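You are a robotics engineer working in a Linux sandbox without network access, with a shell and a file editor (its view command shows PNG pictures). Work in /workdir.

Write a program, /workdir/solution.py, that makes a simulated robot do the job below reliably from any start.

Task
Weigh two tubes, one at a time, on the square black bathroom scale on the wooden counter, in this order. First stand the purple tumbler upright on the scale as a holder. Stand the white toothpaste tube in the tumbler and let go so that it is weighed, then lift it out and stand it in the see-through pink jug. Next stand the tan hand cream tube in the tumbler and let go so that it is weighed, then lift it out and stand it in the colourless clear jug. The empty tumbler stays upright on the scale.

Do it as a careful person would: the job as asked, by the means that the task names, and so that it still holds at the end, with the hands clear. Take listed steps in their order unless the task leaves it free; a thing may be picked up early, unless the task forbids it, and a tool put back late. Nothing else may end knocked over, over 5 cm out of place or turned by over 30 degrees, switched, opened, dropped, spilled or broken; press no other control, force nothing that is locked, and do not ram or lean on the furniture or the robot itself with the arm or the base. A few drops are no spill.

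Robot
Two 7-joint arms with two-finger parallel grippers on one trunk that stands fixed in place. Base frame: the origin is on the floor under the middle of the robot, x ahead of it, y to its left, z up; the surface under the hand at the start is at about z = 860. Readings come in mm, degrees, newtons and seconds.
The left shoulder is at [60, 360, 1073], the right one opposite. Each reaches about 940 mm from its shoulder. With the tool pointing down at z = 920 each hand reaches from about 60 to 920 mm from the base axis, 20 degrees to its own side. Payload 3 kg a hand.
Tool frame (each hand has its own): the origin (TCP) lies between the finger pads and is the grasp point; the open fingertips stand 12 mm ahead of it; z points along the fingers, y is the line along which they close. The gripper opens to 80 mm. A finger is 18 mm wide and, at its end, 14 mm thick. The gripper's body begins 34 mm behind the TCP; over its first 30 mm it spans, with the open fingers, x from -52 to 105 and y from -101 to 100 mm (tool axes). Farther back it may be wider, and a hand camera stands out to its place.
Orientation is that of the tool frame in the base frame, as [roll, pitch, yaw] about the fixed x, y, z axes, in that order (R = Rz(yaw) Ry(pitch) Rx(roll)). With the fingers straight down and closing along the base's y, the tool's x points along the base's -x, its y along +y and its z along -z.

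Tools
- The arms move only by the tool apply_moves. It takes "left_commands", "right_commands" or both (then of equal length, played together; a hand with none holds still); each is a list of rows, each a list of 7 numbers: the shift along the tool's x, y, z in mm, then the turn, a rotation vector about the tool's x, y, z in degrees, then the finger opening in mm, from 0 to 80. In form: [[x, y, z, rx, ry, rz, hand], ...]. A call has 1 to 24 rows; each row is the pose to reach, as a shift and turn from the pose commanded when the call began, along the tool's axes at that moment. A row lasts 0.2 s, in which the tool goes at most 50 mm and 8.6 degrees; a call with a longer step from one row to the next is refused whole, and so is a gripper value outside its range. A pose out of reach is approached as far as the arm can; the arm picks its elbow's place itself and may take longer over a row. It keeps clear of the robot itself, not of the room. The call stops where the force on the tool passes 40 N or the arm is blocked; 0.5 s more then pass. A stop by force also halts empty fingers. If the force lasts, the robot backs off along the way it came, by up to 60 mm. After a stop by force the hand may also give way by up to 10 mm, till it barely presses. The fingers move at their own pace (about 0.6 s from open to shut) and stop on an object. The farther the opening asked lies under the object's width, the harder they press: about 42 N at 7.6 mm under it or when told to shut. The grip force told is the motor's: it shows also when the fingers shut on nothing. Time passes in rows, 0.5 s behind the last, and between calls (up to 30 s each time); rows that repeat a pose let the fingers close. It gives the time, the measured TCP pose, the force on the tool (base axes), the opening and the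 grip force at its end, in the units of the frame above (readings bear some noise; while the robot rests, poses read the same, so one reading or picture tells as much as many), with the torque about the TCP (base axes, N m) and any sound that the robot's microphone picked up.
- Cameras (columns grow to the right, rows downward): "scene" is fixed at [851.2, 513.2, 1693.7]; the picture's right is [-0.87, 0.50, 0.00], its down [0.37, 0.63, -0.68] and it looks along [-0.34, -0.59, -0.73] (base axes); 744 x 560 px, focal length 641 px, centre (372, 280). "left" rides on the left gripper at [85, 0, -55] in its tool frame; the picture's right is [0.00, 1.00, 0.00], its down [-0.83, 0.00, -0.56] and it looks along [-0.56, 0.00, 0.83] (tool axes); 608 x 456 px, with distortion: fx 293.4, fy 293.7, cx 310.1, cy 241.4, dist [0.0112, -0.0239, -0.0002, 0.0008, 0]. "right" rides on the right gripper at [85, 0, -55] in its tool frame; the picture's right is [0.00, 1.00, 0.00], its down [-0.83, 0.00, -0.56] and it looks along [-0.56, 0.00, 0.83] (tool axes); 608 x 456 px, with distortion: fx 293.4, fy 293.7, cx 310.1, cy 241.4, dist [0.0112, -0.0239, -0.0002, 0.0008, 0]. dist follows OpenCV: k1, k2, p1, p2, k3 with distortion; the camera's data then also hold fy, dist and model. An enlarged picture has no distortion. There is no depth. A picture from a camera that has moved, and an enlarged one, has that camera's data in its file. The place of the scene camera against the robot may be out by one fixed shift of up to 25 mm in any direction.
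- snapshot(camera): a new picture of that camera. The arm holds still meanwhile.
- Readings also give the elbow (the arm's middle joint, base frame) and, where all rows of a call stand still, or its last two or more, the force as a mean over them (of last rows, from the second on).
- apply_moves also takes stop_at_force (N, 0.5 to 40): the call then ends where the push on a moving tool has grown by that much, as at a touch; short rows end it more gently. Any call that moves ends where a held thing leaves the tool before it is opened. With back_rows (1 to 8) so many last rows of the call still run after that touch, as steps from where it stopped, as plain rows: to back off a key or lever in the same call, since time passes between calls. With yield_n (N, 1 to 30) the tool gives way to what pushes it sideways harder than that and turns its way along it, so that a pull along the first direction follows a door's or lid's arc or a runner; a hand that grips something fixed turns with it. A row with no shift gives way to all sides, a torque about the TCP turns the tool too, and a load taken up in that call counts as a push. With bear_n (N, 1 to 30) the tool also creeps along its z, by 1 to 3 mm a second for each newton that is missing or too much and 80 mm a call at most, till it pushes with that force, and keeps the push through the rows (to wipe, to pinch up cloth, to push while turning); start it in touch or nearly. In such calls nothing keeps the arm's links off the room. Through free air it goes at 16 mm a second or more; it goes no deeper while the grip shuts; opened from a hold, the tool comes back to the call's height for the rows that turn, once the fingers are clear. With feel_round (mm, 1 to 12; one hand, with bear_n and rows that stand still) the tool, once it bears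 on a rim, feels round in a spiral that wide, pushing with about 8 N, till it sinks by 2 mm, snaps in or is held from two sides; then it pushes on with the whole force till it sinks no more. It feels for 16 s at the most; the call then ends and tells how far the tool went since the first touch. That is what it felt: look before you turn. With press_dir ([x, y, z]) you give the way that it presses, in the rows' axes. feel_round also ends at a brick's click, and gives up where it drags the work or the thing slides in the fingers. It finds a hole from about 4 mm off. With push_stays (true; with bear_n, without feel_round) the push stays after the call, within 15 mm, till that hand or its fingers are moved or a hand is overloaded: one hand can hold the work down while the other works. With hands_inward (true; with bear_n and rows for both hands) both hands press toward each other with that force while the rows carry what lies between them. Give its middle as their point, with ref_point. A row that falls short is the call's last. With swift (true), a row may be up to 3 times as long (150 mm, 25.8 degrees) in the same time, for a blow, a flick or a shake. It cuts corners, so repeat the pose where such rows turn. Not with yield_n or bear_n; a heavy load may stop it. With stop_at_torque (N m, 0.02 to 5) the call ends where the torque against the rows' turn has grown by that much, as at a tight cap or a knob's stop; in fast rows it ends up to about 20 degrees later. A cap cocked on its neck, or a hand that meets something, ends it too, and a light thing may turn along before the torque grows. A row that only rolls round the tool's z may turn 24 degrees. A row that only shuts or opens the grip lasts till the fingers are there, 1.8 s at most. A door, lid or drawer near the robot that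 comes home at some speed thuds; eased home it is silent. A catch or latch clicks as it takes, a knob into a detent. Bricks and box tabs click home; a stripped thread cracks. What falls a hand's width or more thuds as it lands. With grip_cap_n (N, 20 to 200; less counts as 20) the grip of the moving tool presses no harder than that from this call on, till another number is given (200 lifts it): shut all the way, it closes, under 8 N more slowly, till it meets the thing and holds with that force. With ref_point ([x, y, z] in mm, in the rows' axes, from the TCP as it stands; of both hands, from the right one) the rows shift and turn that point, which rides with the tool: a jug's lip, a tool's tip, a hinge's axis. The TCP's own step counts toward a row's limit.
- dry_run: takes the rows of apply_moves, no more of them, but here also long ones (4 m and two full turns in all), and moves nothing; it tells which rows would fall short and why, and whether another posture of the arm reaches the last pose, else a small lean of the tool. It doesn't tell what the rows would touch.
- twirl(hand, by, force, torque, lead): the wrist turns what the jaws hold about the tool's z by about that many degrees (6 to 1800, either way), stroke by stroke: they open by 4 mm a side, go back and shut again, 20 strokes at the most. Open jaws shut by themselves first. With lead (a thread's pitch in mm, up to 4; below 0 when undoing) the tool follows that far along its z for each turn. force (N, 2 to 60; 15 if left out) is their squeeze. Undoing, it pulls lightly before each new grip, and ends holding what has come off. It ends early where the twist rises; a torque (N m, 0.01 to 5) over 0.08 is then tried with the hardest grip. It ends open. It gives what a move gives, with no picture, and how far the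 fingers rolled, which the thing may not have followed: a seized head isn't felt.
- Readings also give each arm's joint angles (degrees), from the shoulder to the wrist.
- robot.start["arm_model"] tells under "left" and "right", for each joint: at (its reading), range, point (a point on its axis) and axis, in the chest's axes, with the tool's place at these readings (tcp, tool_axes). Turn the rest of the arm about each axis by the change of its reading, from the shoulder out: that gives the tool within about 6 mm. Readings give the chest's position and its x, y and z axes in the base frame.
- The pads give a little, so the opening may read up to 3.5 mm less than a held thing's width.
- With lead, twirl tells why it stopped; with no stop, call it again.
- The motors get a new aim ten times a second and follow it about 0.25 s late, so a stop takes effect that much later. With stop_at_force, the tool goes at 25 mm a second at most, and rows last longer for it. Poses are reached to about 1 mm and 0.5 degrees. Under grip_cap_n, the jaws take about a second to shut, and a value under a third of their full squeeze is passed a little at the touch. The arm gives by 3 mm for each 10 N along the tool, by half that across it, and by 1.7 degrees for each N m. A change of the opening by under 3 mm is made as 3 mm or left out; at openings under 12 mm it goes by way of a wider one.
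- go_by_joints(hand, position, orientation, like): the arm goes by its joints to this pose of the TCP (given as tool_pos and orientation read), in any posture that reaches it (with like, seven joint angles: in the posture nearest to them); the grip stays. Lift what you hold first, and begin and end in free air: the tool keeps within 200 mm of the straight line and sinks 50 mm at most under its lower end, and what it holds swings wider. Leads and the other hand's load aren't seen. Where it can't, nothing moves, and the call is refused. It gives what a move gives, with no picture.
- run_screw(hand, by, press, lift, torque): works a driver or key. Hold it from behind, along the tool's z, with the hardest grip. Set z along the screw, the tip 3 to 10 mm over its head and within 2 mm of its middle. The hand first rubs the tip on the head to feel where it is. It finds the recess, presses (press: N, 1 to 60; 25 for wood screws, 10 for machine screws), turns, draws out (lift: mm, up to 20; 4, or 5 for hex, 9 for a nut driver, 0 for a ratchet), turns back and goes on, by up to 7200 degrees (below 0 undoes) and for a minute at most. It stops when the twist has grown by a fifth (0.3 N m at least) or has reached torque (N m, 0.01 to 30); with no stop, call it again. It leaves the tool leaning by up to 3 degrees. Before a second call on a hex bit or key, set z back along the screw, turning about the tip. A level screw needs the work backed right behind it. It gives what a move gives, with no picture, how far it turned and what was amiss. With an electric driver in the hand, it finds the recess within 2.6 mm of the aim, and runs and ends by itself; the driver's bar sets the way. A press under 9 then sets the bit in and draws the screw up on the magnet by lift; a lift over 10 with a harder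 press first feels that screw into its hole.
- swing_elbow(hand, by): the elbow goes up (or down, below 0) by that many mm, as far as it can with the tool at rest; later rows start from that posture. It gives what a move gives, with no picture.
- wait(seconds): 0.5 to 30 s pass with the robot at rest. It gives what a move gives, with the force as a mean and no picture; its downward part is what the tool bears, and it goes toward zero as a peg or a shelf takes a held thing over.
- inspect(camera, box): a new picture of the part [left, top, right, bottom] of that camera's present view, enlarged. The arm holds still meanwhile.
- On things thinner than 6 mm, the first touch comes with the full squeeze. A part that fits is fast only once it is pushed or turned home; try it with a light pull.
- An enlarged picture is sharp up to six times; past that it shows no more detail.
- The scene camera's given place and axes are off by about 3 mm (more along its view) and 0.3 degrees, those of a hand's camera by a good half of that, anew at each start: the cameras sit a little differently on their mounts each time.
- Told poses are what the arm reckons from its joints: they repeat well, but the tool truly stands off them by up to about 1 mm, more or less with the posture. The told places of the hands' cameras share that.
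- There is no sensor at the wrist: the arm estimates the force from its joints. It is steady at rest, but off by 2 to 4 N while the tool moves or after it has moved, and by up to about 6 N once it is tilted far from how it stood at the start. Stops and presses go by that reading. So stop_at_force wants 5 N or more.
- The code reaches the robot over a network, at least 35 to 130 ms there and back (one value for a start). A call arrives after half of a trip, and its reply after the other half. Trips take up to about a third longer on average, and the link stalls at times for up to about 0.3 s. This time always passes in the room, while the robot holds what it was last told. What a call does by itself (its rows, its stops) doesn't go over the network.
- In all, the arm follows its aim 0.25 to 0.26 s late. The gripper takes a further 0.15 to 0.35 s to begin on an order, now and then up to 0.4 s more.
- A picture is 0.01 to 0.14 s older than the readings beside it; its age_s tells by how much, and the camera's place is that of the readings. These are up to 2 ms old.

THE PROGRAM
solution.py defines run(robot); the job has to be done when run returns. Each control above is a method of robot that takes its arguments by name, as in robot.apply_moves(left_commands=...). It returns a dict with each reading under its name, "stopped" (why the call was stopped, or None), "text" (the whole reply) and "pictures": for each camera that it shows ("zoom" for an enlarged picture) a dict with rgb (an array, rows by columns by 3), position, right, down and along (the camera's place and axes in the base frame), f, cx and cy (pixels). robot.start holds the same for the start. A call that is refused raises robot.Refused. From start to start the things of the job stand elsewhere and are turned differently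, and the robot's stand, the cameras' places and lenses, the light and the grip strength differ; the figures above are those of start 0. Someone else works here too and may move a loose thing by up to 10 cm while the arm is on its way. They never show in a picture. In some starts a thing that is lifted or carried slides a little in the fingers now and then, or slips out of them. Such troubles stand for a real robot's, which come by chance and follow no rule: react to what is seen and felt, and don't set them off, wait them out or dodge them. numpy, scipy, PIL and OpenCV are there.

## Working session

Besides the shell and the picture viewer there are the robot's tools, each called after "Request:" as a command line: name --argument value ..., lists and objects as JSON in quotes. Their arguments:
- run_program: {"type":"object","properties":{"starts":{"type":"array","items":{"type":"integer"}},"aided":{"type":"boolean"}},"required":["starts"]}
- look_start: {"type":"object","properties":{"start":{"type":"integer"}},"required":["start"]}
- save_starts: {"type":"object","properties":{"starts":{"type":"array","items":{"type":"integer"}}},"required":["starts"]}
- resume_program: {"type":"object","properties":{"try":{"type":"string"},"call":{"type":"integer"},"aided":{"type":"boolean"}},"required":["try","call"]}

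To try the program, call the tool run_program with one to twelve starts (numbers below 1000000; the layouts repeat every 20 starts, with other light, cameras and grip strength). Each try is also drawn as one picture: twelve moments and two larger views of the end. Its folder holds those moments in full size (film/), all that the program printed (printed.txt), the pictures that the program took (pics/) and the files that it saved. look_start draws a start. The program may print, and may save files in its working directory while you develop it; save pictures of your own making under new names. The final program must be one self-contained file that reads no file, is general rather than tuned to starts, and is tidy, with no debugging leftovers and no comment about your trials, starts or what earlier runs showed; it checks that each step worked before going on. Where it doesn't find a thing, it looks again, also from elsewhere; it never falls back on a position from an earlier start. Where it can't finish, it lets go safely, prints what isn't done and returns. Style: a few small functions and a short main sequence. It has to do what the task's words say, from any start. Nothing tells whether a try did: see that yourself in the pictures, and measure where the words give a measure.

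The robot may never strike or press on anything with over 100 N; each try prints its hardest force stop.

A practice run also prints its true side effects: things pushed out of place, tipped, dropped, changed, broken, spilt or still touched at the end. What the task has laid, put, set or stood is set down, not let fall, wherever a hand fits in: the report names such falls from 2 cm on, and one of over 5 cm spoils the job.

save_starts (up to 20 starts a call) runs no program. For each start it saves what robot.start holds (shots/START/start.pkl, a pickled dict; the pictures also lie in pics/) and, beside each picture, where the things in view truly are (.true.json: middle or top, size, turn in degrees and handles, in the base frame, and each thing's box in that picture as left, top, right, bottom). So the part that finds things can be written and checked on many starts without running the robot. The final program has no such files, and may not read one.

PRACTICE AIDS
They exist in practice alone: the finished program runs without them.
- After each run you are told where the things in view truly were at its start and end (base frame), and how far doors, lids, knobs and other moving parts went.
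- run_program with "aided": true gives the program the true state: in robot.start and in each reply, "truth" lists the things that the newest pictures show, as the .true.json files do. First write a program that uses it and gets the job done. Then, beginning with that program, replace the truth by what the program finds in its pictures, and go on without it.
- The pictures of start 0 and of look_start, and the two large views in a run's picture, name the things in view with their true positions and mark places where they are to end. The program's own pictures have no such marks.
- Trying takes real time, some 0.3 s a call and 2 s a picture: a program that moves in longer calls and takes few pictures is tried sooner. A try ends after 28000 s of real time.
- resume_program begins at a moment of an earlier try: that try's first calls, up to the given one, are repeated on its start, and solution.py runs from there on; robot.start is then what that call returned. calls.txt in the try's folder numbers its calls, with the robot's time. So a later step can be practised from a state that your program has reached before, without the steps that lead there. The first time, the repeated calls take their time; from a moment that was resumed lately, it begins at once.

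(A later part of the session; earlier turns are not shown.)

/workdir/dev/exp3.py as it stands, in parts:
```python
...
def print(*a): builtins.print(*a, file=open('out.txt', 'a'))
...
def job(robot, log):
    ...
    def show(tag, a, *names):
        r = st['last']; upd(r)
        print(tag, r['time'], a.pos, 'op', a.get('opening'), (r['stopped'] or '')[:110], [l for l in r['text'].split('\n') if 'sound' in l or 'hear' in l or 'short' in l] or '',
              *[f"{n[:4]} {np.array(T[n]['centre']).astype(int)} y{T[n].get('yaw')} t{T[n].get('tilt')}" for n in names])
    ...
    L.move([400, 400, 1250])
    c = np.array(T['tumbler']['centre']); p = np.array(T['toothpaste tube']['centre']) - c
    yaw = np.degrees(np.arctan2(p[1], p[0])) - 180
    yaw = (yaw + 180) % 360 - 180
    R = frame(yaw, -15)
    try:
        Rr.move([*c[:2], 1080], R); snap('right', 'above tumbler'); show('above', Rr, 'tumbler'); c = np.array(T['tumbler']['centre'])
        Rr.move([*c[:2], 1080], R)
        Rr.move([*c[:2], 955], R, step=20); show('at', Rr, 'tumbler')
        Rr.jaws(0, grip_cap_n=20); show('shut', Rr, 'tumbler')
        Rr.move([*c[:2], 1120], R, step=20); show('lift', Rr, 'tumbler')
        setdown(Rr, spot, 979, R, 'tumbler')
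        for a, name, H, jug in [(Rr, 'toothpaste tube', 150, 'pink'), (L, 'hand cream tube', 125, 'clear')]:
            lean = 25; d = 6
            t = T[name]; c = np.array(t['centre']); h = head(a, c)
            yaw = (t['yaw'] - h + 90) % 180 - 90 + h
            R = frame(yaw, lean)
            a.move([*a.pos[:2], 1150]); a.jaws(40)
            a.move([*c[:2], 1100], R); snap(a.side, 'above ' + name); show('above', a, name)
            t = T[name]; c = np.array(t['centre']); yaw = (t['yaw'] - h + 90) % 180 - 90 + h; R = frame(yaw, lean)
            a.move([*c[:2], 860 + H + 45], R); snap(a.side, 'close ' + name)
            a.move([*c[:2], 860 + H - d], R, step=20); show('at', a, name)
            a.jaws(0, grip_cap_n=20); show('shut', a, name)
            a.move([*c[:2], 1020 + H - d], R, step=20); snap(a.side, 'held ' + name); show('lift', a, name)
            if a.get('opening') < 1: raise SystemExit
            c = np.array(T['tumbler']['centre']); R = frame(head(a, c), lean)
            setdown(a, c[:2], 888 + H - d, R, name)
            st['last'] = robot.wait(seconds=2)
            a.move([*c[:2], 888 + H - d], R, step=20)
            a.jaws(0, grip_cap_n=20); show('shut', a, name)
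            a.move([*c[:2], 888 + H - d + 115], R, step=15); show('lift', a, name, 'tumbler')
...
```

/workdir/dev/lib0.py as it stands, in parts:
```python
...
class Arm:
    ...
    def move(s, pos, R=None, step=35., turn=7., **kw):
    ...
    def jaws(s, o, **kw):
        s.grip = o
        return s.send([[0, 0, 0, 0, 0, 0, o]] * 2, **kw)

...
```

Request:
run_program --starts '[1,2,7,8,9,10,11,12,13,14,16,19]' --aided true

```text
start 1: the program ran to its end; ended at 135 s after 80 calls; force stops 0; side effects: none; picture: runs/005_start1/film.png
truly, at the start (base frame, mm): tumbler middle [655.0, -91.0, 912.0], turned -80.0 degrees; bathroom scale pan top [672.0, -300.0, 884.0], turned 90.0 degrees; toothpaste tube middle [670.0, 108.0, 935.0], turned -101.0 degrees; water mug middle [800.0, -22.0, 917.0], turned 90.0 degrees; hand cream tube middle [587.0, 187.0, 922.0], turned -47.0 degrees; water mug middle [724.0, 257.0, 917.0], turned 90.0 degrees; bathroom scale middle [690.0, -300.0, 872.0], turned 90.0 degrees
truly, at the end (base frame, mm): tumbler middle [612.0, -213.0, 936.0], turned -80.0 degrees; bathroom scale pan top [672.0, -300.0, 884.0], turned 90.0 degrees; toothpaste tube middle [800.0, -40.0, 939.0], turned -156.0 degrees; water mug middle [800.0, -22.0, 917.0], turned 90.0 degrees; hand cream tube middle [723.0, 237.0, 926.0], turned -10.0 degrees; water mug middle [724.0, 257.0, 917.0], turned 90.0 degrees
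truly, parts that move: label printer print button slides from 0 (shut) to 2 (open) mm: -0 at the start, -0 to -0 on the way, -0 at the end; shoe dryer timer turns from 0 (shut) to 180 (open) degrees: 0 at the start, 0 to 0 on the way, 0 at the end; dehumidifier switch turns from 0 (shut) to 24 (open) degrees: -0 at the start, -0 to -0 on the way, -0 at the end; labels drawer slides from 0 (shut) to 465 (open) mm: 0 at the start, 0 to 0 on the way, 0 at the end; label printer tape lid turns from 0 (shut) to 100 (open) degrees: -0 at the start, -0 to -0 on the way, -0 at the end; label printer switch turns from 0 (shut) to 24 (open) degrees: 0 at the start, 0 to 0 on the way, 0 at the end; carbon monoxide alarm test button slides from 0 (shut) to 2 (open) mm: -0 at the start, -0 to -0 on the way, -0 at the end

start 2: the program ran to its end; ended at 28 s after 23 calls; force stops 0; side effects: none; picture: runs/005_start2/film.png
truly, at the start (base frame, mm): tumbler middle [598.0, -39.0, 912.0], turned 12.0 degrees; bathroom scale pan top [622.0, -300.0, 884.0], turned 90.0 degrees; toothpaste tube middle [520.0, 80.0, 935.0], turned -123.0 degrees; water mug middle [750.0, -22.0, 917.0], turned 90.0 degrees; hand cream tube middle [583.0, 214.0, 922.0], turned -116.0 degrees; water mug middle [710.0, 204.0, 917.0], turned -116.0 degrees; dehumidifier switch middle [942.0, -265.0, 1128.0], turned to -0.0 degrees (shut 0.0, open 24.0); bathroom scale middle [640.0, -300.0, 872.0], turned 90.0 degrees; polishing pad middle [845.0, -250.0, 875.0]; open beeswax tin middle [830.0, -380.0, 871.0], turned -90.0 degrees; label printer print button middle [650.0, 438.0, 901.0], slid to -0.0 (shut 0.0, open 2.0); dehumidifier middle [1020.0, -200.0, 1012.0],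 turned -90.0 degrees; shoe dryer timer middle [900.0, 10.0, 958.0], turned to 0.0 degrees (shut 0.0, open 180.0); label printer switch middle [650.0, 485.0, 903.0], turned to 0.0 degrees (shut 0.0, open 24.0)
truly, at the end (base frame, mm): tumbler middle [660.0, 38.0, 912.0], turned 19.0 degrees; bathroom scale pan top [622.0, -300.0, 884.0], turned 90.0 degrees; toothpaste tube middle [520.0, 80.0, 935.0], turned -123.0 degrees; water mug middle [750.0, -22.0, 917.0], turned 90.0 degrees; hand cream tube middle [583.0, 214.0, 922.0], turned -116.0 degrees; water mug middle [710.0, 204.0, 917.0], turned -116.0 degrees; bathroom scale middle [640.0, -300.0, 872.0], turned 90.0 degrees; label printer print button middle [650.0, 438.0, 901.0], slid to -0.0 (shut 0.0, open 2.0); label printer switch middle [650.0, 485.0, 903.0], turned to 0.0 degrees (shut 0.0, open 24.0)
truly, parts that move: dehumidifier switch turns from 0 (shut) to 24 (open) degrees: -0 at the start, -0 to -0 on the way, -0 at the end; label printer print button slides from 0 (shut) to 2 (open) mm: -0 at the start, -0 to -0 on the way, -0 at the end; shoe dryer timer turns from 0 (shut) to 180 (open) degrees: 0 at the start, 0 to 0 on the way, 0 at the end; label printer switch turns from 0 (shut) to 24 (open) degrees: 0 at the start, 0 to 0 on the way, 0 at the end; labels drawer slides from 0 (shut) to 465 (open) mm: 0 at the start, 0 to 0 on the way, 0 at the end; label printer tape lid turns from 0 (shut) to 100 (open) degrees: -0 at the start, -0 to -0 on the way, -0 at the end

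start 7: the program ran to its end; ended at 139 s after 79 calls; force stops 0; side effects: none; picture: runs/005_start7/film.png
truly, at the start (base frame, mm): tumbler middle [577.0, -138.0, 912.0], turned -18.0 degrees; bathroom scale pan top [622.0, -350.0, 884.0], turned 90.0 degrees; toothpaste tube middle [610.0, -41.0, 935.0], turned 4.0 degrees; water mug middle [750.0, -72.0, 917.0], turned 90.0 degrees; hand cream tube middle [540.0, 79.0, 922.0], turned 46.0 degrees; water mug middle [701.0, 108.0, 917.0], turned 149.0 degrees; dehumidifier switch middle [942.0, -315.0, 1128.0], turned to -0.0 degrees (shut 0.0, open 24.0); bathroom scale middle [640.0, -350.0, 872.0], turned 90.0 degrees; label printer print button middle [650.0, 388.0, 901.0], slid to -0.0 (shut 0.0, open 2.0); label printer switch middle [650.0, 435.0, 903.0], turned to 0.0 degrees (shut 0.0, open 24.0); label printer tape lid middle [726.0, 410.0, 905.0], turned to -0.0 degrees (shut 0.0, open 100.0)
truly, at the end (base frame, mm): tumbler middle [563.0, -264.0, 936.0], turned -17.0 degrees; bathroom scale pan top [622.0, -350.0, 884.0], turned 90.0 degrees; toothpaste tube middle [750.0, -95.0, 939.0], turned 21.0 degrees; water mug middle [750.0, -72.0, 917.0], turned 90.0 degrees; hand cream tube middle [717.0, 100.0, 926.0], turned -22.0 degrees; water mug middle [701.0, 108.0, 917.0], turned 149.0 degrees; label printer print button middle [650.0, 388.0, 901.0], slid to -0.0 (shut 0.0, open 2.0); label printer switch middle [650.0, 435.0, 903.0], turned to 0.0 degrees (shut 0.0, open 24.0); bathroom scale middle [640.0, -350.0, 872.0], turned 90.0 degrees
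truly, parts that move: dehumidifier switch turns from 0 (shut) to 24 (open) degrees: -0 at the start, -0 to -0 on the way, -0 at the end; label printer print button slides from 0 (shut) to 2 (open) mm: -0 at the start, -0 to -0 on the way, -0 at the end; label printer switch turns from 0 (shut) to 24 (open) degrees: 0 at the start, 0 to 0 on the way, 0 at the end; label printer tape lid turns from 0 (shut) to 100 (open) degrees: -0 at the start, -0 to -0 on the way, -0 at the end; shoe dryer timer turns from 0 (shut) to 180 (open) degrees: 0 at the start, 0 to 0 on the way, 0 at the end; labels drawer slides from 0 (shut) to 465 (open) mm: 0 at the start, 0 to 0 on the way, 0 at the end; carbon monoxide alarm test button slides from 0 (shut) to 2 (open) mm: -0 at the start, -0 to -0 on the way, -0 at the end

start 8: the program ran to its end; ended at 38 s after 25 calls; force stops 0; side effects: lilac tumbler tipped; picture: runs/005_start8/film.png
truly, at the start (base frame, mm): tumbler middle [516.0, -20.0, 912.0], turned 87.0 degrees; bathroom scale pan top [622.0, -300.0, 884.0], turned 90.0 degrees; toothpaste tube middle [606.0, -23.0, 935.0], turned -54.0 degrees; water mug middle [750.0, -22.0, 917.0], turned 90.0 degrees; hand cream tube middle [552.0, 165.0, 922.0], turned 4.0 degrees; water mug middle [699.0, 154.0, 917.0], turned -24.0 degrees; bathroom scale middle [640.0, -300.0, 872.0], turned 90.0 degrees; dehumidifier switch middle [942.0, -265.0, 1128.0], turned to -0.0 degrees (shut 0.0, open 24.0); label printer print button middle [650.0, 438.0, 901.0], slid to -0.0 (shut 0.0, open 2.0); label printer tape lid middle [726.0, 460.0, 905.0], turned to -0.0 degrees (shut 0.0, open 100.0); label printer switch middle [650.0, 485.0, 903.0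], turned to 0.0 degrees (shut 0.0, open 24.0); label printer middle [690.0, 460.0, 880.0], turned -90.0 degrees
truly, at the end (base frame, mm): tumbler middle [580.0, 43.0, 889.0], turned 85.0 degrees; bathroom scale pan top [622.0, -300.0, 884.0], turned 90.0 degrees; toothpaste tube middle [636.0, -37.0, 935.0], turned -96.0 degrees; water mug middle [750.0, -22.0, 917.0], turned 90.0 degrees; hand cream tube middle [552.0, 165.0, 922.0], turned 4.0 degrees; water mug middle [699.0, 154.0, 917.0], turned -24.0 degrees; bathroom scale middle [640.0, -300.0, 872.0], turned 90.0 degrees; label printer print button middle [650.0, 438.0, 901.0], slid to -0.0 (shut 0.0, open 2.0); label printer switch middle [650.0, 485.0, 903.0], turned to 0.0 degrees (shut 0.0, open 24.0)
truly, parts that move: dehumidifier switch turns from 0 (shut) to 24 (open) degrees: -0 at the start, -0 to -0 on the way, -0 at the end; label printer print button slides from 0 (shut) to 2 (open) mm: -0 at the start, -0 to -0 on the way, -0 at the end; label printer tape lid turns from 0 (shut) to 100 (open) degrees: -0 at the start, -0 to -0 on the way, -0 at the end; label printer switch turns from 0 (shut) to 24 (open) degrees: 0 at the start, 0 to 0 on the way, 0 at the end; shoe dryer timer turns from 0 (shut) to 180 (open) degrees: 0 at the start, 0 to 0 on the way, 0 at the end; labels drawer slides from 0 (shut) to 465 (open) mm: 0 at the start, 0 to 0 on the way, 0 at the end

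start 9: the program ran to its end; ended at 138 s after 79 calls; force stops 0; side effects: none; picture: runs/005_start9/film.png
truly, at the start (base frame, mm): tumbler middle [541.0, -51.0, 912.0], turned 39.0 degrees; bathroom scale pan top [622.0, -300.0, 884.0], turned 90.0 degrees; toothpaste tube middle [522.0, 48.0, 935.0], turned -101.0 degrees; water mug middle [750.0, -22.0, 917.0], turned 90.0 degrees; hand cream tube middle [536.0, 255.0, 922.0], turned 14.0 degrees; water mug middle [750.0, 178.0, 917.0], turned 90.0 degrees; label printer print button middle [650.0, 438.0, 901.0], slid to -0.0 (shut 0.0, open 2.0); label printer tape lid middle [726.0, 460.0, 905.0], turned to -0.0 degrees (shut 0.0, open 100.0); label printer switch middle [650.0, 485.0, 903.0], turned to 0.0 degrees (shut 0.0, open 24.0); label printer middle [690.0, 460.0, 880.0], turned -90.0 degrees
truly, at the end (base frame, mm): tumbler middle [560.0, -213.0, 936.0], turned 39.0 degrees; bathroom scale pan top [622.0, -300.0, 884.0], turned 90.0 degrees; toothpaste tube middle [749.0, -41.0, 939.0], turned -155.0 degrees; water mug middle [750.0, -22.0, 917.0], turned 90.0 degrees; hand cream tube middle [749.0, 159.0, 926.0], turned -17.0 degrees; water mug middle [750.0, 178.0, 917.0], turned 90.0 degrees; label printer print button middle [650.0, 438.0, 901.0], slid to -0.0 (shut 0.0, open 2.0); label printer switch middle [650.0, 485.0, 903.0], turned to 0.0 degrees (shut 0.0, open 24.0); bathroom scale middle [640.0, -300.0, 872.0], turned 90.0 degrees
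truly, parts that move: label printer print button slides from 0 (shut) to 2 (open) mm: -0 at the start, -0 to -0 on the way, -0 at the end; label printer tape lid turns from 0 (shut) to 100 (open) degrees: -0 at the start, -0 to -0 on the way, -0 at the end; label printer switch turns from 0 (shut) to 24 (open) degrees: 0 at the start, 0 to 0 on the way, 0 at the end; shoe dryer timer turns from 0 (shut) to 180 (open) degrees: 0 at the start, 0 to 0 on the way, 0 at the end; labels drawer slides from 0 (shut) to 465 (open) mm: 0 at the start, 0 to 0 on the way, 0 at the end; dehumidifier switch turns from 0 (shut) to 24 (open) degrees: -0 at the start, -0 to -0 on the way, -0 at the end; carbon monoxide alarm test button slides from 0 (shut) to 2 (open) mm: -0 at the start, -0 to -0 on the way, -0 at the end

start 10: the program ran to its end; ended at 99 s after 68 calls; force stops 0; side effects: none; picture: runs/005_start10/film.png
truly, at the start (base frame, mm): tumbler middle [581.0, -92.0, 912.0], turned -128.0 degrees; bathroom scale pan top [622.0, -300.0, 884.0], turned 90.0 degrees; toothpaste tube middle [597.0, 17.0, 935.0], turned -11.0 degrees; water mug middle [750.0, -22.0, 917.0], turned 90.0 degrees; hand cream tube middle [545.0, 204.0, 922.0], turned 119.0 degrees; water mug middle [696.0, 262.0, 917.0], turned -12.0 degrees; dehumidifier switch middle [942.0, -265.0, 1128.0], turned to -0.0 degrees (shut 0.0, open 24.0); bathroom scale middle [640.0, -300.0, 872.0], turned 90.0 degrees; label printer print button middle [650.0, 438.0, 901.0], slid to -0.0 (shut 0.0, open 2.0); label printer switch middle [649.0, 485.0, 903.0], turned to 0.0 degrees (shut 0.0, open 24.0); label printer tape lid middle [726.0, 460.0, 905.0], turned to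 -0.0 degrees (shut 0.0, open 100.0); label printer middle [690.0, 460.0, 880.0], turned -90.0 degrees; polishing pad middle [845.0, -250.0, 875.0]; open beeswax tin middle [830.0, -380.0, 871.0], turned -90.0 degrees; dehumidifier middle [1020.0, -200.0, 1012.0], turned -90.0 degrees; shoe dryer timer middle [900.0, 10.0, 958.0], turned to 0.0 degrees (shut 0.0, open 180.0)
truly, at the end (base frame, mm): tumbler middle [561.0, -212.0, 936.0], turned -128.0 degrees; bathroom scale pan top [622.0, -300.0, 884.0], turned 90.0 degrees; toothpaste tube middle [748.0, -40.0, 939.0], turned 25.0 degrees; water mug middle [750.0, -22.0, 917.0], turned 90.0 degrees; hand cream tube middle [526.0, 286.0, 873.0], turned -149.0 degrees; water mug middle [696.0, 262.0, 917.0], turned -12.0 degrees; bathroom scale middle [640.0, -300.0, 872.0], turned 90.0 degrees; label printer print button middle [650.0, 438.0, 901.0], slid to -0.0 (shut 0.0, open 2.0); label printer switch middle [649.0, 485.0, 903.0], turned to 0.0 degrees (shut 0.0, open 24.0)
truly, parts that move: dehumidifier switch turns from 0 (shut) to 24 (open) degrees: -0 at the start, -0 to -0 on the way, -0 at the end; label printer print button slides from 0 (shut) to 2 (open) mm: -0 at the start, -0 to -0 on the way, -0 at the end; label printer switch turns from 0 (shut) to 24 (open) degrees: 0 at the start, 0 to 0 on the way, 0 at the end; label printer tape lid turns from 0 (shut) to 100 (open) degrees: -0 at the start, -0 to -0 on the way, -0 at the end; shoe dryer timer turns from 0 (shut) to 180 (open) degrees: 0 at the start, 0 to 0 on the way, 0 at the end; labels drawer slides from 0 (shut) to 465 (open) mm: 0 at the start, 0 to 0 on the way, 0 at the end

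start 11: the program ran to its end; ended at 128 s after 79 calls; force stops 0; side effects: none; picture: runs/005_start11/film.png
truly, at the start (base frame, mm): tumbler middle [501.0, 64.0, 912.0], turned -149.0 degrees; bathroom scale pan top [572.0, -250.0, 884.0], turned 90.0 degrees; toothpaste tube middle [498.0, 153.0, 935.0], turned -17.0 degrees; water mug middle [663.0, 22.0, 917.0], turned -86.0 degrees; hand cream tube middle [488.0, 298.0, 922.0], turned 178.0 degrees; water mug middle [615.0, 267.0, 917.0], turned 105.0 degrees; label printer print button middle [600.0, 488.0, 901.0], slid to -0.0 (shut 0.0, open 2.0); dehumidifier switch middle [892.0, -215.0, 1128.0], turned to -0.0 degrees (shut 0.0, open 24.0); label printer switch middle [600.0, 535.0, 903.0], turned to 0.0 degrees (shut 0.0, open 24.0); bathroom scale middle [590.0, -250.0, 872.0], turned 90.0 degrees; label printer tape lid middle [676.0, 510.0, 905.0], turned to -0.0 degrees (shut 0.0, open 100.0); label printer middle [640.0, 510.0, 880.0], turned -90.0 degrees
truly, at the end (base frame, mm): tumbler middle [512.0, -163.0, 936.0], turned -149.0 degrees; bathroom scale pan top [572.0, -250.0, 884.0], turned 90.0 degrees; toothpaste tube middle [664.0, 41.0, 939.0], turned 33.0 degrees; water mug middle [663.0, 22.0, 917.0], turned -86.0 degrees; hand cream tube middle [620.0, 246.0, 926.0], turned 169.0 degrees; water mug middle [615.0, 267.0, 917.0], turned 105.0 degrees; label printer print button middle [600.0, 488.0, 901.0], slid to -0.0 (shut 0.0, open 2.0); bathroom scale middle [590.0, -250.0, 872.0], turned 90.0 degrees; label printer switch middle [600.0, 535.0, 903.0], turned to 0.0 degrees (shut 0.0, open 24.0)
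truly, parts that move: label printer print button slides from 0 (shut) to 2 (open) mm: -0 at the start, -0 to -0 on the way, -0 at the end; dehumidifier switch turns from 0 (shut) to 24 (open) degrees: -0 at the start, -0 to -0 on the way, -0 at the end; label printer switch turns from 0 (shut) to 24 (open) degrees: 0 at the start, 0 to 0 on the way, 0 at the end; label printer tape lid turns from 0 (shut) to 100 (open) degrees: -0 at the start, -0 to -0 on the way, -0 at the end; shoe dryer timer turns from 0 (shut) to 180 (open) degrees: 0 at the start, 0 to 0 on the way, 0 at the end

start 12: the program ran to its end; ended at 52 s after 39 calls; force stops 0; side effects: none; picture: runs/005_start12/film.png
truly, at the start (base frame, mm): tumbler middle [489.0, 27.0, 912.0], turned 155.0 degrees; bathroom scale pan top [572.0, -300.0, 884.0], turned 90.0 degrees; toothpaste tube middle [520.0, 154.0, 935.0], turned -95.0 degrees; water mug middle [661.0, -3.0, 917.0], turned -77.0 degrees; hand cream tube middle [495.0, 277.0, 922.0], turned 100.0 degrees; water mug middle [673.0, 219.0, 917.0], turned -87.0 degrees; dehumidifier switch middle [892.0, -265.0, 1128.0], turned to -0.0 degrees (shut 0.0, open 24.0); bathroom scale middle [590.0, -300.0, 872.0], turned 90.0 degrees; dehumidifier middle [970.0, -200.0, 1012.0], turned -90.0 degrees; label printer print button middle [600.0, 438.0, 901.0], slid to -0.0 (shut 0.0, open 2.0); polishing pad middle [795.0, -250.0, 875.0]; shoe dryer timer middle [850.0, 10.0, 958.0], turned to 0.0 degrees (shut 0.0, open 180.0); label printer switch middle [600.0, 485.0, 903.0], turned to 0.0 degrees (shut 0.0, open 24.0); label printer tape lid middle [676.0, 460.0, 905.0], turned to -0.0 degrees (shut 0.0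, open 100.0); label printer middle [640.0, 460.0, 880.0], turned -90.0 degrees; open beeswax tin middle [780.0, -380.0, 871.0], turned -90.0 degrees
truly, at the end (base frame, mm): tumbler middle [512.0, -213.0, 936.0], turned 154.0 degrees; bathroom scale pan top [572.0, -300.0, 884.0], turned 90.0 degrees; toothpaste tube middle [520.0, 154.0, 935.0], turned -95.0 degrees; water mug middle [661.0, -3.0, 917.0], turned -77.0 degrees; hand cream tube middle [495.0, 277.0, 922.0], turned 100.0 degrees; water mug middle [673.0, 219.0, 917.0], turned -87.0 degrees; bathroom scale middle [590.0, -300.0, 872.0], turned 90.0 degrees; label printer print button middle [600.0, 438.0, 901.0], slid to -0.0 (shut 0.0, open 2.0); label printer switch middle [600.0, 485.0, 903.0], turned to 0.0 degrees (shut 0.0, open 24.0); label printer tape lid middle [676.0, 460.0, 905.0], turned to -0.0 degrees (shut 0.0, open 100.0); label printer middle [640.0, 460.0, 880.0], turned -90.0 degrees
truly, parts that move: dehumidifier switch turns from 0 (shut) to 24 (open) degrees: -0 at the start, -0 to -0 on the way, -0 at the end; label printer print button slides from 0 (shut) to 2 (open) mm: -0 at the start, -0 to -0 on the way, -0 at the end; shoe dryer timer turns from 0 (shut) to 180 (open) degrees: 0 at the start, 0 to 0 on the way, 0 at the end; label printer switch turns from 0 (shut) to 24 (open) degrees: 0 at the start, 0 to 0 on the way, 0 at the end; label printer tape lid turns from 0 (shut) to 100 (open) degrees: -0 at the start, -0 to -0 on the way, -0 at the end

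start 13: the program ran to its end; ended at 134 s after 79 calls; force stops 0; side effects: none; picture: runs/005_start13/film.png
truly, at the start (base frame, mm): tumbler middle [604.0, -19.0, 912.0], turned -83.0 degrees; bathroom scale pan top [672.0, -250.0, 884.0], turned 90.0 degrees; toothpaste tube middle [571.0, 123.0, 935.0], turned 5.0 degrees; water mug middle [800.0, 28.0, 917.0], turned 90.0 degrees; hand cream tube middle [655.0, 286.0, 922.0], turned 135.0 degrees; water mug middle [778.0, 255.0, 917.0], turned 70.0 degrees; bathroom scale middle [690.0, -250.0, 872.0], turned 90.0 degrees; label printer print button middle [700.0, 488.0, 901.0], slid to -0.0 (shut 0.0, open 2.0); dehumidifier switch middle [992.0, -215.0, 1128.0], turned to -0.0 degrees (shut 0.0, open 24.0); label printer switch middle [699.0, 535.0, 903.0], turned to 0.0 degrees (shut 0.0, open 24.0)
truly, at the end (base frame, mm): tumbler middle [612.0, -161.0, 936.0], turned -83.0 degrees; bathroom scale pan top [672.0, -250.0, 884.0], turned 90.0 degrees; toothpaste tube middle [797.0, 10.0, 939.0], turned 26.0 degrees; water mug middle [800.0, 28.0, 917.0], turned 90.0 degrees; hand cream tube middle [772.0, 236.0, 926.0], turned 169.0 degrees; water mug middle [778.0, 255.0, 917.0], turned 70.0 degrees
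truly, parts that move: label printer print button slides from 0 (shut) to 2 (open) mm: -0 at the start, -0 to -0 on the way, -0 at the end; dehumidifier switch turns from 0 (shut) to 24 (open) degrees: -0 at the start, -0 to -0 on the way, -0 at the end; label printer switch turns from 0 (shut) to 24 (open) degrees: 0 at the start, 0 to 0 on the way, 0 at the end; shoe dryer timer turns from 0 (shut) to 180 (open) degrees: 0 at the start, 0 to 0 on the way, 0 at the end; labels drawer slides from 0 (shut) to 465 (open) mm: 0 at the start, 0 to 0 on the way, 0 at the end; label printer tape lid turns from 0 (shut) to 100 (open) degrees: -0 at the start, -0 to -0 on the way, -0 at the end

start 14: the program ran to its end; ended at 130 s after 79 calls; force stops 0; side effects: none; picture: runs/005_start14/film.png
truly, at the start (base frame, mm): tumbler middle [539.0, -6.0, 912.0], turned 107.0 degrees; bathroom scale pan top [622.0, -250.0, 884.0], turned 90.0 degrees; toothpaste tube middle [534.0, 78.0, 935.0], turned -46.0 degrees; water mug middle [716.0, 50.0, 917.0], turned -80.0 degrees; hand cream tube middle [559.0, 173.0, 922.0], turned -128.0 degrees; water mug middle [695.0, 223.0, 917.0], turned -170.0 degrees; dehumidifier switch middle [942.0, -215.0, 1128.0], turned to -0.0 degrees (shut 0.0, open 24.0); bathroom scale middle [640.0, -250.0, 872.0], turned 90.0 degrees; label printer print button middle [650.0, 488.0, 901.0], slid to -0.0 (shut 0.0, open 2.0); label printer tape lid middle [726.0, 510.0, 905.0], turned to -0.0 degrees (shut 0.0, open 100.0); label printer switch middle [650.0, 535.0, 903.0], turned to 0.0 degrees (shut 0.0, open 24.0); label printer middle [690.0, 510.0, 880.0], turned -90.0 degrees; polishing pad middle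 [845.0, -200.0, 875.0]; open beeswax tin middle [830.0, -330.0, 871.0], turned -90.0 degrees; dehumidifier middle [1020.0, -150.0, 1012.0], turned -90.0 degrees; shoe dryer timer middle [900.0, 60.0, 958.0], turned to 0.0 degrees (shut 0.0, open 180.0)
truly, at the end (base frame, mm): tumbler middle [564.0, -163.0, 936.0], turned 107.0 degrees; bathroom scale pan top [622.0, -250.0, 884.0], turned 90.0 degrees; toothpaste tube middle [714.0, 69.0, 939.0], turned 33.0 degrees; water mug middle [716.0, 50.0, 917.0], turned -80.0 degrees; hand cream tube middle [713.0, 228.0, 926.0], turned 168.0 degrees; water mug middle [695.0, 223.0, 917.0], turned -170.0 degrees
truly, parts that move: dehumidifier switch turns from 0 (shut) to 24 (open) degrees: -0 at the start, -0 to -0 on the way, -0 at the end; label printer print button slides from 0 (shut) to 2 (open) mm: -0 at the start, -0 to -0 on the way, -0 at the end; label printer tape lid turns from 0 (shut) to 100 (open) degrees: -0 at the start, -0 to -0 on the way, -0 at the end; label printer switch turns from 0 (shut) to 24 (open) degrees: 0 at the start, 0 to 0 on the way, 0 at the end; shoe dryer timer turns from 0 (shut) to 180 (open) degrees: 0 at the start, 0 to 0 on the way, 0 at the end; labels drawer slides from 0 (shut) to 465 (open) mm: 0 at the start, 0 to 0 on the way, 0 at the end

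start 16: the program ran to its end; ended at 135 s after 79 calls; force stops 0; side effects: none; picture: runs/005_start16/film.png
truly, at the start (base frame, mm): tumbler middle [591.0, 24.0, 912.0], turned 176.0 degrees; bathroom scale pan top [672.0, -300.0, 884.0], turned 90.0 degrees; toothpaste tube middle [570.0, 102.0, 935.0], turned -142.0 degrees; water mug middle [756.0, -27.0, 917.0], turned -81.0 degrees; hand cream tube middle [619.0, 220.0, 922.0], turned 179.0 degrees; water mug middle [776.0, 180.0, 917.0], turned 79.0 degrees; label printer print button middle [700.0, 438.0, 901.0], slid to -0.0 (shut 0.0, open 2.0); label printer switch middle [699.0, 485.0, 903.0], turned to 0.0 degrees (shut 0.0, open 24.0); label printer tape lid middle [776.0, 460.0, 905.0], turned to -0.0 degrees (shut 0.0, open 100.0); label printer middle [740.0, 460.0, 880.0], turned -90.0 degrees; bathroom scale middle [690.0, -300.0, 872.0], turned 90.0 degrees; dehumidifier switch middle [992.0, -265.0, 1128.0], turned to -0.0 degrees (shut 0.0, open 24.0)
truly, at the end (base frame, mm): tumbler middle [612.0, -212.0, 936.0], turned 176.0 degrees; bathroom scale pan top [672.0, -300.0, 884.0], turned 90.0 degrees; toothpaste tube middle [750.0, -6.0, 939.0], turned -151.0 degrees; water mug middle [756.0, -27.0, 917.0], turned -81.0 degrees; hand cream tube middle [771.0, 162.0, 926.0], turned 163.0 degrees; water mug middle [776.0, 180.0, 917.0], turned 79.0 degrees
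truly, parts that move: label printer print button slides from 0 (shut) to 2 (open) mm: -0 at the start, -0 to -0 on the way, -0 at the end; label printer switch turns from 0 (shut) to 24 (open) degrees: 0 at the start, 0 to 0 on the way, 0 at the end; label printer tape lid turns from 0 (shut) to 100 (open) degrees: -0 at the start, -0 to -0 on the way, -0 at the end; dehumidifier switch turns from 0 (shut) to 24 (open) degrees: -0 at the start, -0 to -0 on the way, -0 at the end; shoe dryer timer turns from 0 (shut) to 180 (open) degrees: 0 at the start, 0 to 0 on the way, 0 at the end; labels drawer slides from 0 (shut) to 465 (open) mm: 0 at the start, 0 to 0 on the way, 0 at the end

start 19: the program ran to its end; ended at 129 s after 79 calls; force stops 0; side effects: none; picture: runs/005_start19/film.png
truly, at the start (base frame, mm): tumbler middle [466.0, -3.0, 912.0], turned 98.0 degrees; bathroom scale pan top [572.0, -250.0, 884.0], turned 90.0 degrees; toothpaste tube middle [466.0, 76.0, 935.0], turned -106.0 degrees; water mug middle [700.0, 28.0, 917.0], turned 90.0 degrees; hand cream tube middle [519.0, 177.0, 922.0], turned -121.0 degrees; water mug middle [649.0, 220.0, 917.0], turned 51.0 degrees; dehumidifier switch middle [892.0, -215.0, 1128.0], turned to -0.0 degrees (shut 0.0, open 24.0); bathroom scale middle [590.0, -250.0, 872.0], turned 90.0 degrees; polishing pad middle [795.0, -200.0, 875.0]; dehumidifier middle [970.0, -150.0, 1012.0], turned -90.0 degrees; open beeswax tin middle [780.0, -330.0, 871.0], turned -90.0 degrees; label printer print button middle [600.0, 488.0, 901.0], slid to -0.0 (shut 0.0, open 2.0)
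truly, at the end (base frame, mm): tumbler middle [512.0, -163.0, 936.0], turned 98.0 degrees; bathroom scale pan top [572.0, -250.0, 884.0], turned 90.0 degrees; toothpaste tube middle [699.0, 9.0, 939.0], turned -150.0 degrees; water mug middle [700.0, 28.0, 917.0], turned 90.0 degrees; hand cream tube middle [635.0, 208.0, 926.0], turned 167.0 degrees; water mug middle [649.0, 220.0, 917.0], turned 51.0 degrees; bathroom scale middle [590.0, -250.0, 872.0], turned 90.0 degrees
truly, parts that move: dehumidifier switch turns from 0 (shut) to 24 (open) degrees: -0 at the start, -0 to -0 on the way, -0 at the end; label printer print button slides from 0 (shut) to 2 (open) mm: -0 at the start, -0 to -0 on the way, -0 at the end; label printer switch turns from 0 (shut) to 24 (open) degrees: 0 at the start, 0 to 0 on the way, 0 at the end; shoe dryer timer turns from 0 (shut) to 180 (open) degrees: 0 at the start, 0 to 0 on the way, 0 at the end; label printer tape lid turns from 0 (shut) to 100 (open) degrees: -0 at the start, -0 to -0 on the way, -0 at the end
```

```bash
cd /workdir; for s in 2 8 12; do echo == $s; cut -c1-200 runs/005_start$s/out.txt | tail -8; done; echo == 10; tail -5 runs/005_start10/out.txt | cut -c1-200; grep -l short runs/005*/out.txt;  grep short runs/005*/out.txt | cut -c1-300
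```

```text
== 2
survey 3.1 [ 489.9  199.9 1199.7] op 80.1   tumb [598 -39 912] y12.0 t0 toot [520  80 935] y-123.0 t0 hand [583 214 922] y-116.0 t0 pink [750 -22 917] y90.0 t0 clea [710 204 917] y-116.0 t0
above 7.8 [ 598.3  -37.9 1079.7] op 80.1   tumb [598 -39 912] y12.0 t0
at 10.7 [597.7 -38.4 955.8] op 80.1   tumb [660  38 912] y19.0 t0
shut 13.7 [597.7 -38.9 955.3] op 0.0   tumb [660  38 912] y19.0 t0
lift 16.1 [ 597.5  -38.9 1120.1] op 0.0   tumb [660  38 912] y19.0 t0
over 17.8 [ 561.7 -211.6 1094.1] op 0.0   tumb [660  38 912] y19.0 t0
LOST
lost 28.2 [ 489.2  200.4 1200. ] op 80.1   tumb [660  38 912] y19.0 t0 toot [520  80 935] y-123.0 t0 hand [583 214 922] y-116.0 t0 pink [750 -22 917] y90.0 t0 clea [710 204 917] y-116.0 t0
== 8
survey 3.2 [ 489.7  199.8 1199.7] op 79.9   tumb [516 -20 912] y87.0 t0 toot [606 -23 935] y-54.0 t0 hand [552 165 922] y4.0 t0 pink [750 -22 917] y90.0 t0 clea [699 154 917] y-24.0 t0
above 11.8 [ 516.1  -20.  1080. ] op 79.9   tumb [516 -20 912] y87.0 t0
at 14.7 [516.9 -17.2 971.2] op 79.7   tumb [558  20 912] y86.0 t1
shut 19.9 [516.1 -19.5 955.5] op 0.0   tumb [579  36 889] y85.0 t88
lift 22.3 [ 515.8  -20.1 1120. ] op 0.0   tumb [580  43 889] y85.0 t88
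over 24.1 [ 561.9 -211.9 1094.3] op 0.0   tumb [580  43 889] y85.0 t88
LOST
lost 37.6 [ 489.8  200.3 1199.8] op 79.9   tumb [580  43 889] y85.0 t88 toot [636 -37 935] y-96.0 t0 hand [552 165 922] y4.0 t0 pink [750 -22 917] y90.0 t0 clea [699 154 917] y-24.0 t0
== 12
touch 26.3 [ 511.9 -212.2  978.9] op 60.3 stopped in row 11 (right hand): the force on the tool changed by as much as was asked; the commanded pose now   tumb [ 512 -213  936] y155.0 t0
up 28.6 [ 511.5 -212.9 1038.7] op 80.0   tumb [ 512 -213  936] y154.0 t0 tumb [ 512 -213  936] y154.0 t0
above 35.4 [ 513.6 -128.7 1138.3] op 40.3  ['right hand out of reach, approached as far as the arm can: row 1 (row 1: joint 7 at its end (1 is at the shoulder); short by 15.0 mm and 7.0 degrees)'] too
at 37.1 [ 513.5 -128.7 1138.3] op 40.3  ['right hand out of reach, approached as far as the arm can: row 1 (row 1: joint 7 at its end (1 is at the shoulder); short by 16.0 mm and 7.0 degrees)'] toot [
shut 39.6 [ 513.5 -128.7 1138.3] op 0.0   toot [520 154 935] y-95.0 t0
lift 40.4 [ 513.5 -128.7 1138.3] op 0.0  ['right hand out of reach, approached as far as the arm can: row 1 (row 1: joint 7 at its end (1 is at the shoulder); short by 15.0 mm and 7.0 degrees)'] toot 
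LOST
lost 51.7 [ 489.5  200.1 1200.2] op 80.0   tumb [ 512 -213  936] y154.0 t0 toot [520 154 935] y-95.0 t0 hand [495 277 922] y100.0 t0 pink [661  -3 917] y-77.0 t0 clea [673 219 917] y-87.0 t0
== 10
at 85.3 [545.5 203.4 979.2] op 40.0   hand [545 204 922] y119.0 t0
shut 87.5 [546.  203.9 978.9] op 8.0   hand [545 205 923] y119.0 t1
lift 88.9 [ 544.4  203.4 1056.2] op 0.0 stopped in row 5 (left hand): the held thing left the tool; the commanded pose is now the measured one  hand [527 288 874] y-152.0 t95
LOST
lost 99.2 [ 489.8  199.8 1200. ] op 79.6   tumb [ 561 -212  936] y-128.0 t0 toot [748 -40 939] y25.0 t0 hand [526 286 873] y-149.0 t97 pink [750 -22 917] y90.0 t0 clea [696 262 917] y-12.0 t0
runs/005_start12/out.txt
runs/005_start12/out.txt:above 35.4 [ 513.6 -128.7 1138.3] op 40.3  ['right hand out of reach, approached as far as the arm can: row 1 (row 1: joint 7 at its end (1 is at the shoulder); short by 15.0 mm and 7.0 degrees)'] toot [520 154 935] y-95.0 t0
runs/005_start12/out.txt:at 37.1 [ 513.5 -128.7 1138.3] op 40.3  ['right hand out of reach, approached as far as the arm can: row 1 (row 1: joint 7 at its end (1 is at the shoulder); short by 16.0 mm and 7.0 degrees)'] toot [520 154 935] y-95.0 t0
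runs/005_start12/out.txt:lift 40.4 [ 513.5 -128.7 1138.3] op 0.0  ['right hand out of reach, approached as far as the arm can: row 1 (row 1: joint 7 at its end (1 is at the shoulder); short by 15.0 mm and 7.0 degrees)'] toot [520 154 935] y-95.0 t0
```

```bash
cd /workdir; cat > dev/slides.py <<'E'
import re,glob,sys
for f in sorted(glob.glob(sys.argv[1])):
    out=[]
    for l in open(f):
        m=re.match(r'(shut|lift|over|near|touch) \S+ \[(.*?)\] op (\S+).*?(tumb|toot|hand) \[(.*?)\] y\S+ t(\d+)',l)
        if m:
            p=[float(v) for v in m[2].split()];c=[float(v) for v in m[5].split()]
            if m[1]=='shut': out.append('| '+m[4])
            out.append(f"{p[2]-c[2]:.0f}/{m[6]}")
    print(f.split('/')[1][4:],' '.join(out))
E
python3 dev/slides.py 'runs/005*/out.txt'; python3 dev/slides.py 'runs/004*[3-6]/printed.txt'
python3 - <<'E'
s=open('/workdir/dev/exp3.py').read()
s=s.replace("        Rr.move([*c[:2], 955], R, step=20); show('at', Rr, 'tumbler')","""        for z in range(1070, 975, -10):
            Rr.move([*c[:2], z], R); show('down', Rr, 'tumbler')
        if np.linalg.norm(np.array(T['tumbler']['centre']) - c) > 5: return
        Rr.move([*c[:2], 955], R, step=20); show('at', Rr, 'tumbler')""")
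s=s.replace("a.jaws(0, grip_cap_n=20)","a.jaws(0, grip_cap_n=200)")
open('/workdir/dev/exp4.py','w').write(s)
E
cat dev/lib0.py dev/exp4.py > solution.py
```

```text
start1 | tumb 42/0 43/0 42/0 43/0 43/0 | toot 69/0 69/0 69/0 69/0 69/0 | toot 69/0 69/0 69/0 68/1 69/1 | hand 56/0 57/1 57/0 57/1 57/0 | hand 57/1 56/1 57/1 57/1 56/1
start10 | tumb 43/0 44/0 44/0 43/0 43/0 | toot 69/0 69/1 69/1 73/1 73/1 | toot 69/0 69/0 68/0 69/0 69/0 | hand 56/1 182/95
start11 | tumb 42/0 42/0 42/0 43/0 43/0 | toot 69/0 69/1 69/1 68/1 69/0 | toot 69/0 69/0 69/0 70/0 70/0 | hand 56/0 56/0 55/0 55/0 55/0 | hand 56/1 56/1 56/1 57/1 56/1
start12 | tumb 43/0 43/0 43/0 42/0 43/0 | toot 203/0 203/0
start13 | tumb 44/0 44/0 43/0 44/0 44/0 | toot 69/1 69/1 69/1 69/1 69/1 | toot 69/1 69/1 68/1 69/1 69/1 | hand 55/0 56/0 56/0 56/0 55/0 | hand 56/0 57/0 57/0 56/0 56/0
start14 | tumb 43/0 43/1 43/0 43/0 44/0 | toot 69/0 72/0 72/0 72/0 72/0 | toot 69/0 70/0 70/0 69/1 69/0 | hand 56/1 56/0 56/0 57/0 56/0 | hand 56/1 56/1 56/1 56/1 56/1
start16 | tumb 44/0 44/0 44/0 43/0 44/0 | toot 69/1 68/1 68/1 68/1 69/1 | toot 69/1 68/2 69/1 69/2 70/2 | hand 55/0 56/1 56/1 56/0 56/1 | hand 56/0 57/0 56/0 56/0 56/0
start19 | tumb 43/0 42/1 43/1 44/1 43/0 | toot 68/1 68/1 68/1 68/1 68/1 | toot 69/1 69/1 69/0 69/0 69/0 | hand 56/1 57/1 57/1 57/1 57/1 | hand 56/1 56/1 56/1 56/1 56/2
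start2 | tumb 43/0 208/0 182/0
start7 | tumb 43/0 42/1 42/0 42/0 42/0 | toot 69/0 68/0 68/1 68/0 69/0 | toot 69/0 69/1 69/1 69/1 70/0 | hand 56/0 56/0 56/1 57/1 56/0 | hand 56/1 56/1 56/1 57/1 56/1
start8 | tumb 66/88 231/88 205/88
start9 | tumb 43/1 42/1 42/1 42/1 43/1 | toot 68/0 68/1 68/0 68/0 69/0 | toot 69/0 69/0 69/0 69/0 69/0 | hand 56/0 57/1 56/1 56/1 56/0 | hand 56/1 57/0 56/1 56/1 56/0
start3 | tumb 43/0 43/0 44/0 43/0 43/0 | toot 70/0 69/1 69/1 69/0 70/0 | toot 68/0 68/1 68/1 68/0 68/0 | hand 56/0 56/0 56/1 56/0 55/0 | hand 56/0 57/0 57/0 57/0 56/0
start4 | tumb 44/0 44/0 44/0 43/0 44/0 | toot 69/0 72/1 72/1 72/1 72/0 | toot 68/1 68/1 68/1 69/1 69/1 | hand 55/1 56/0 55/0 56/1 55/0 | hand 56/1 56/1 56/1 56/1 56/0
start5 | tumb 43/0 43/1 43/1 43/0 43/0 | toot 68/0 68/1 68/0 68/0 68/0 | toot 69/0 69/1 69/0 68/0 69/0 | hand 55/1 56/1 208/4
start6 | tumb 43/0 43/0 43/0 43/0 43/0 | toot 69/0 69/0 69/1 69/1 69/1 | toot 69/0 68/0 76/1 76/1 79/2 | hand 55/0 56/0 55/0 55/0 55/0 | hand 56/0 113/0
```

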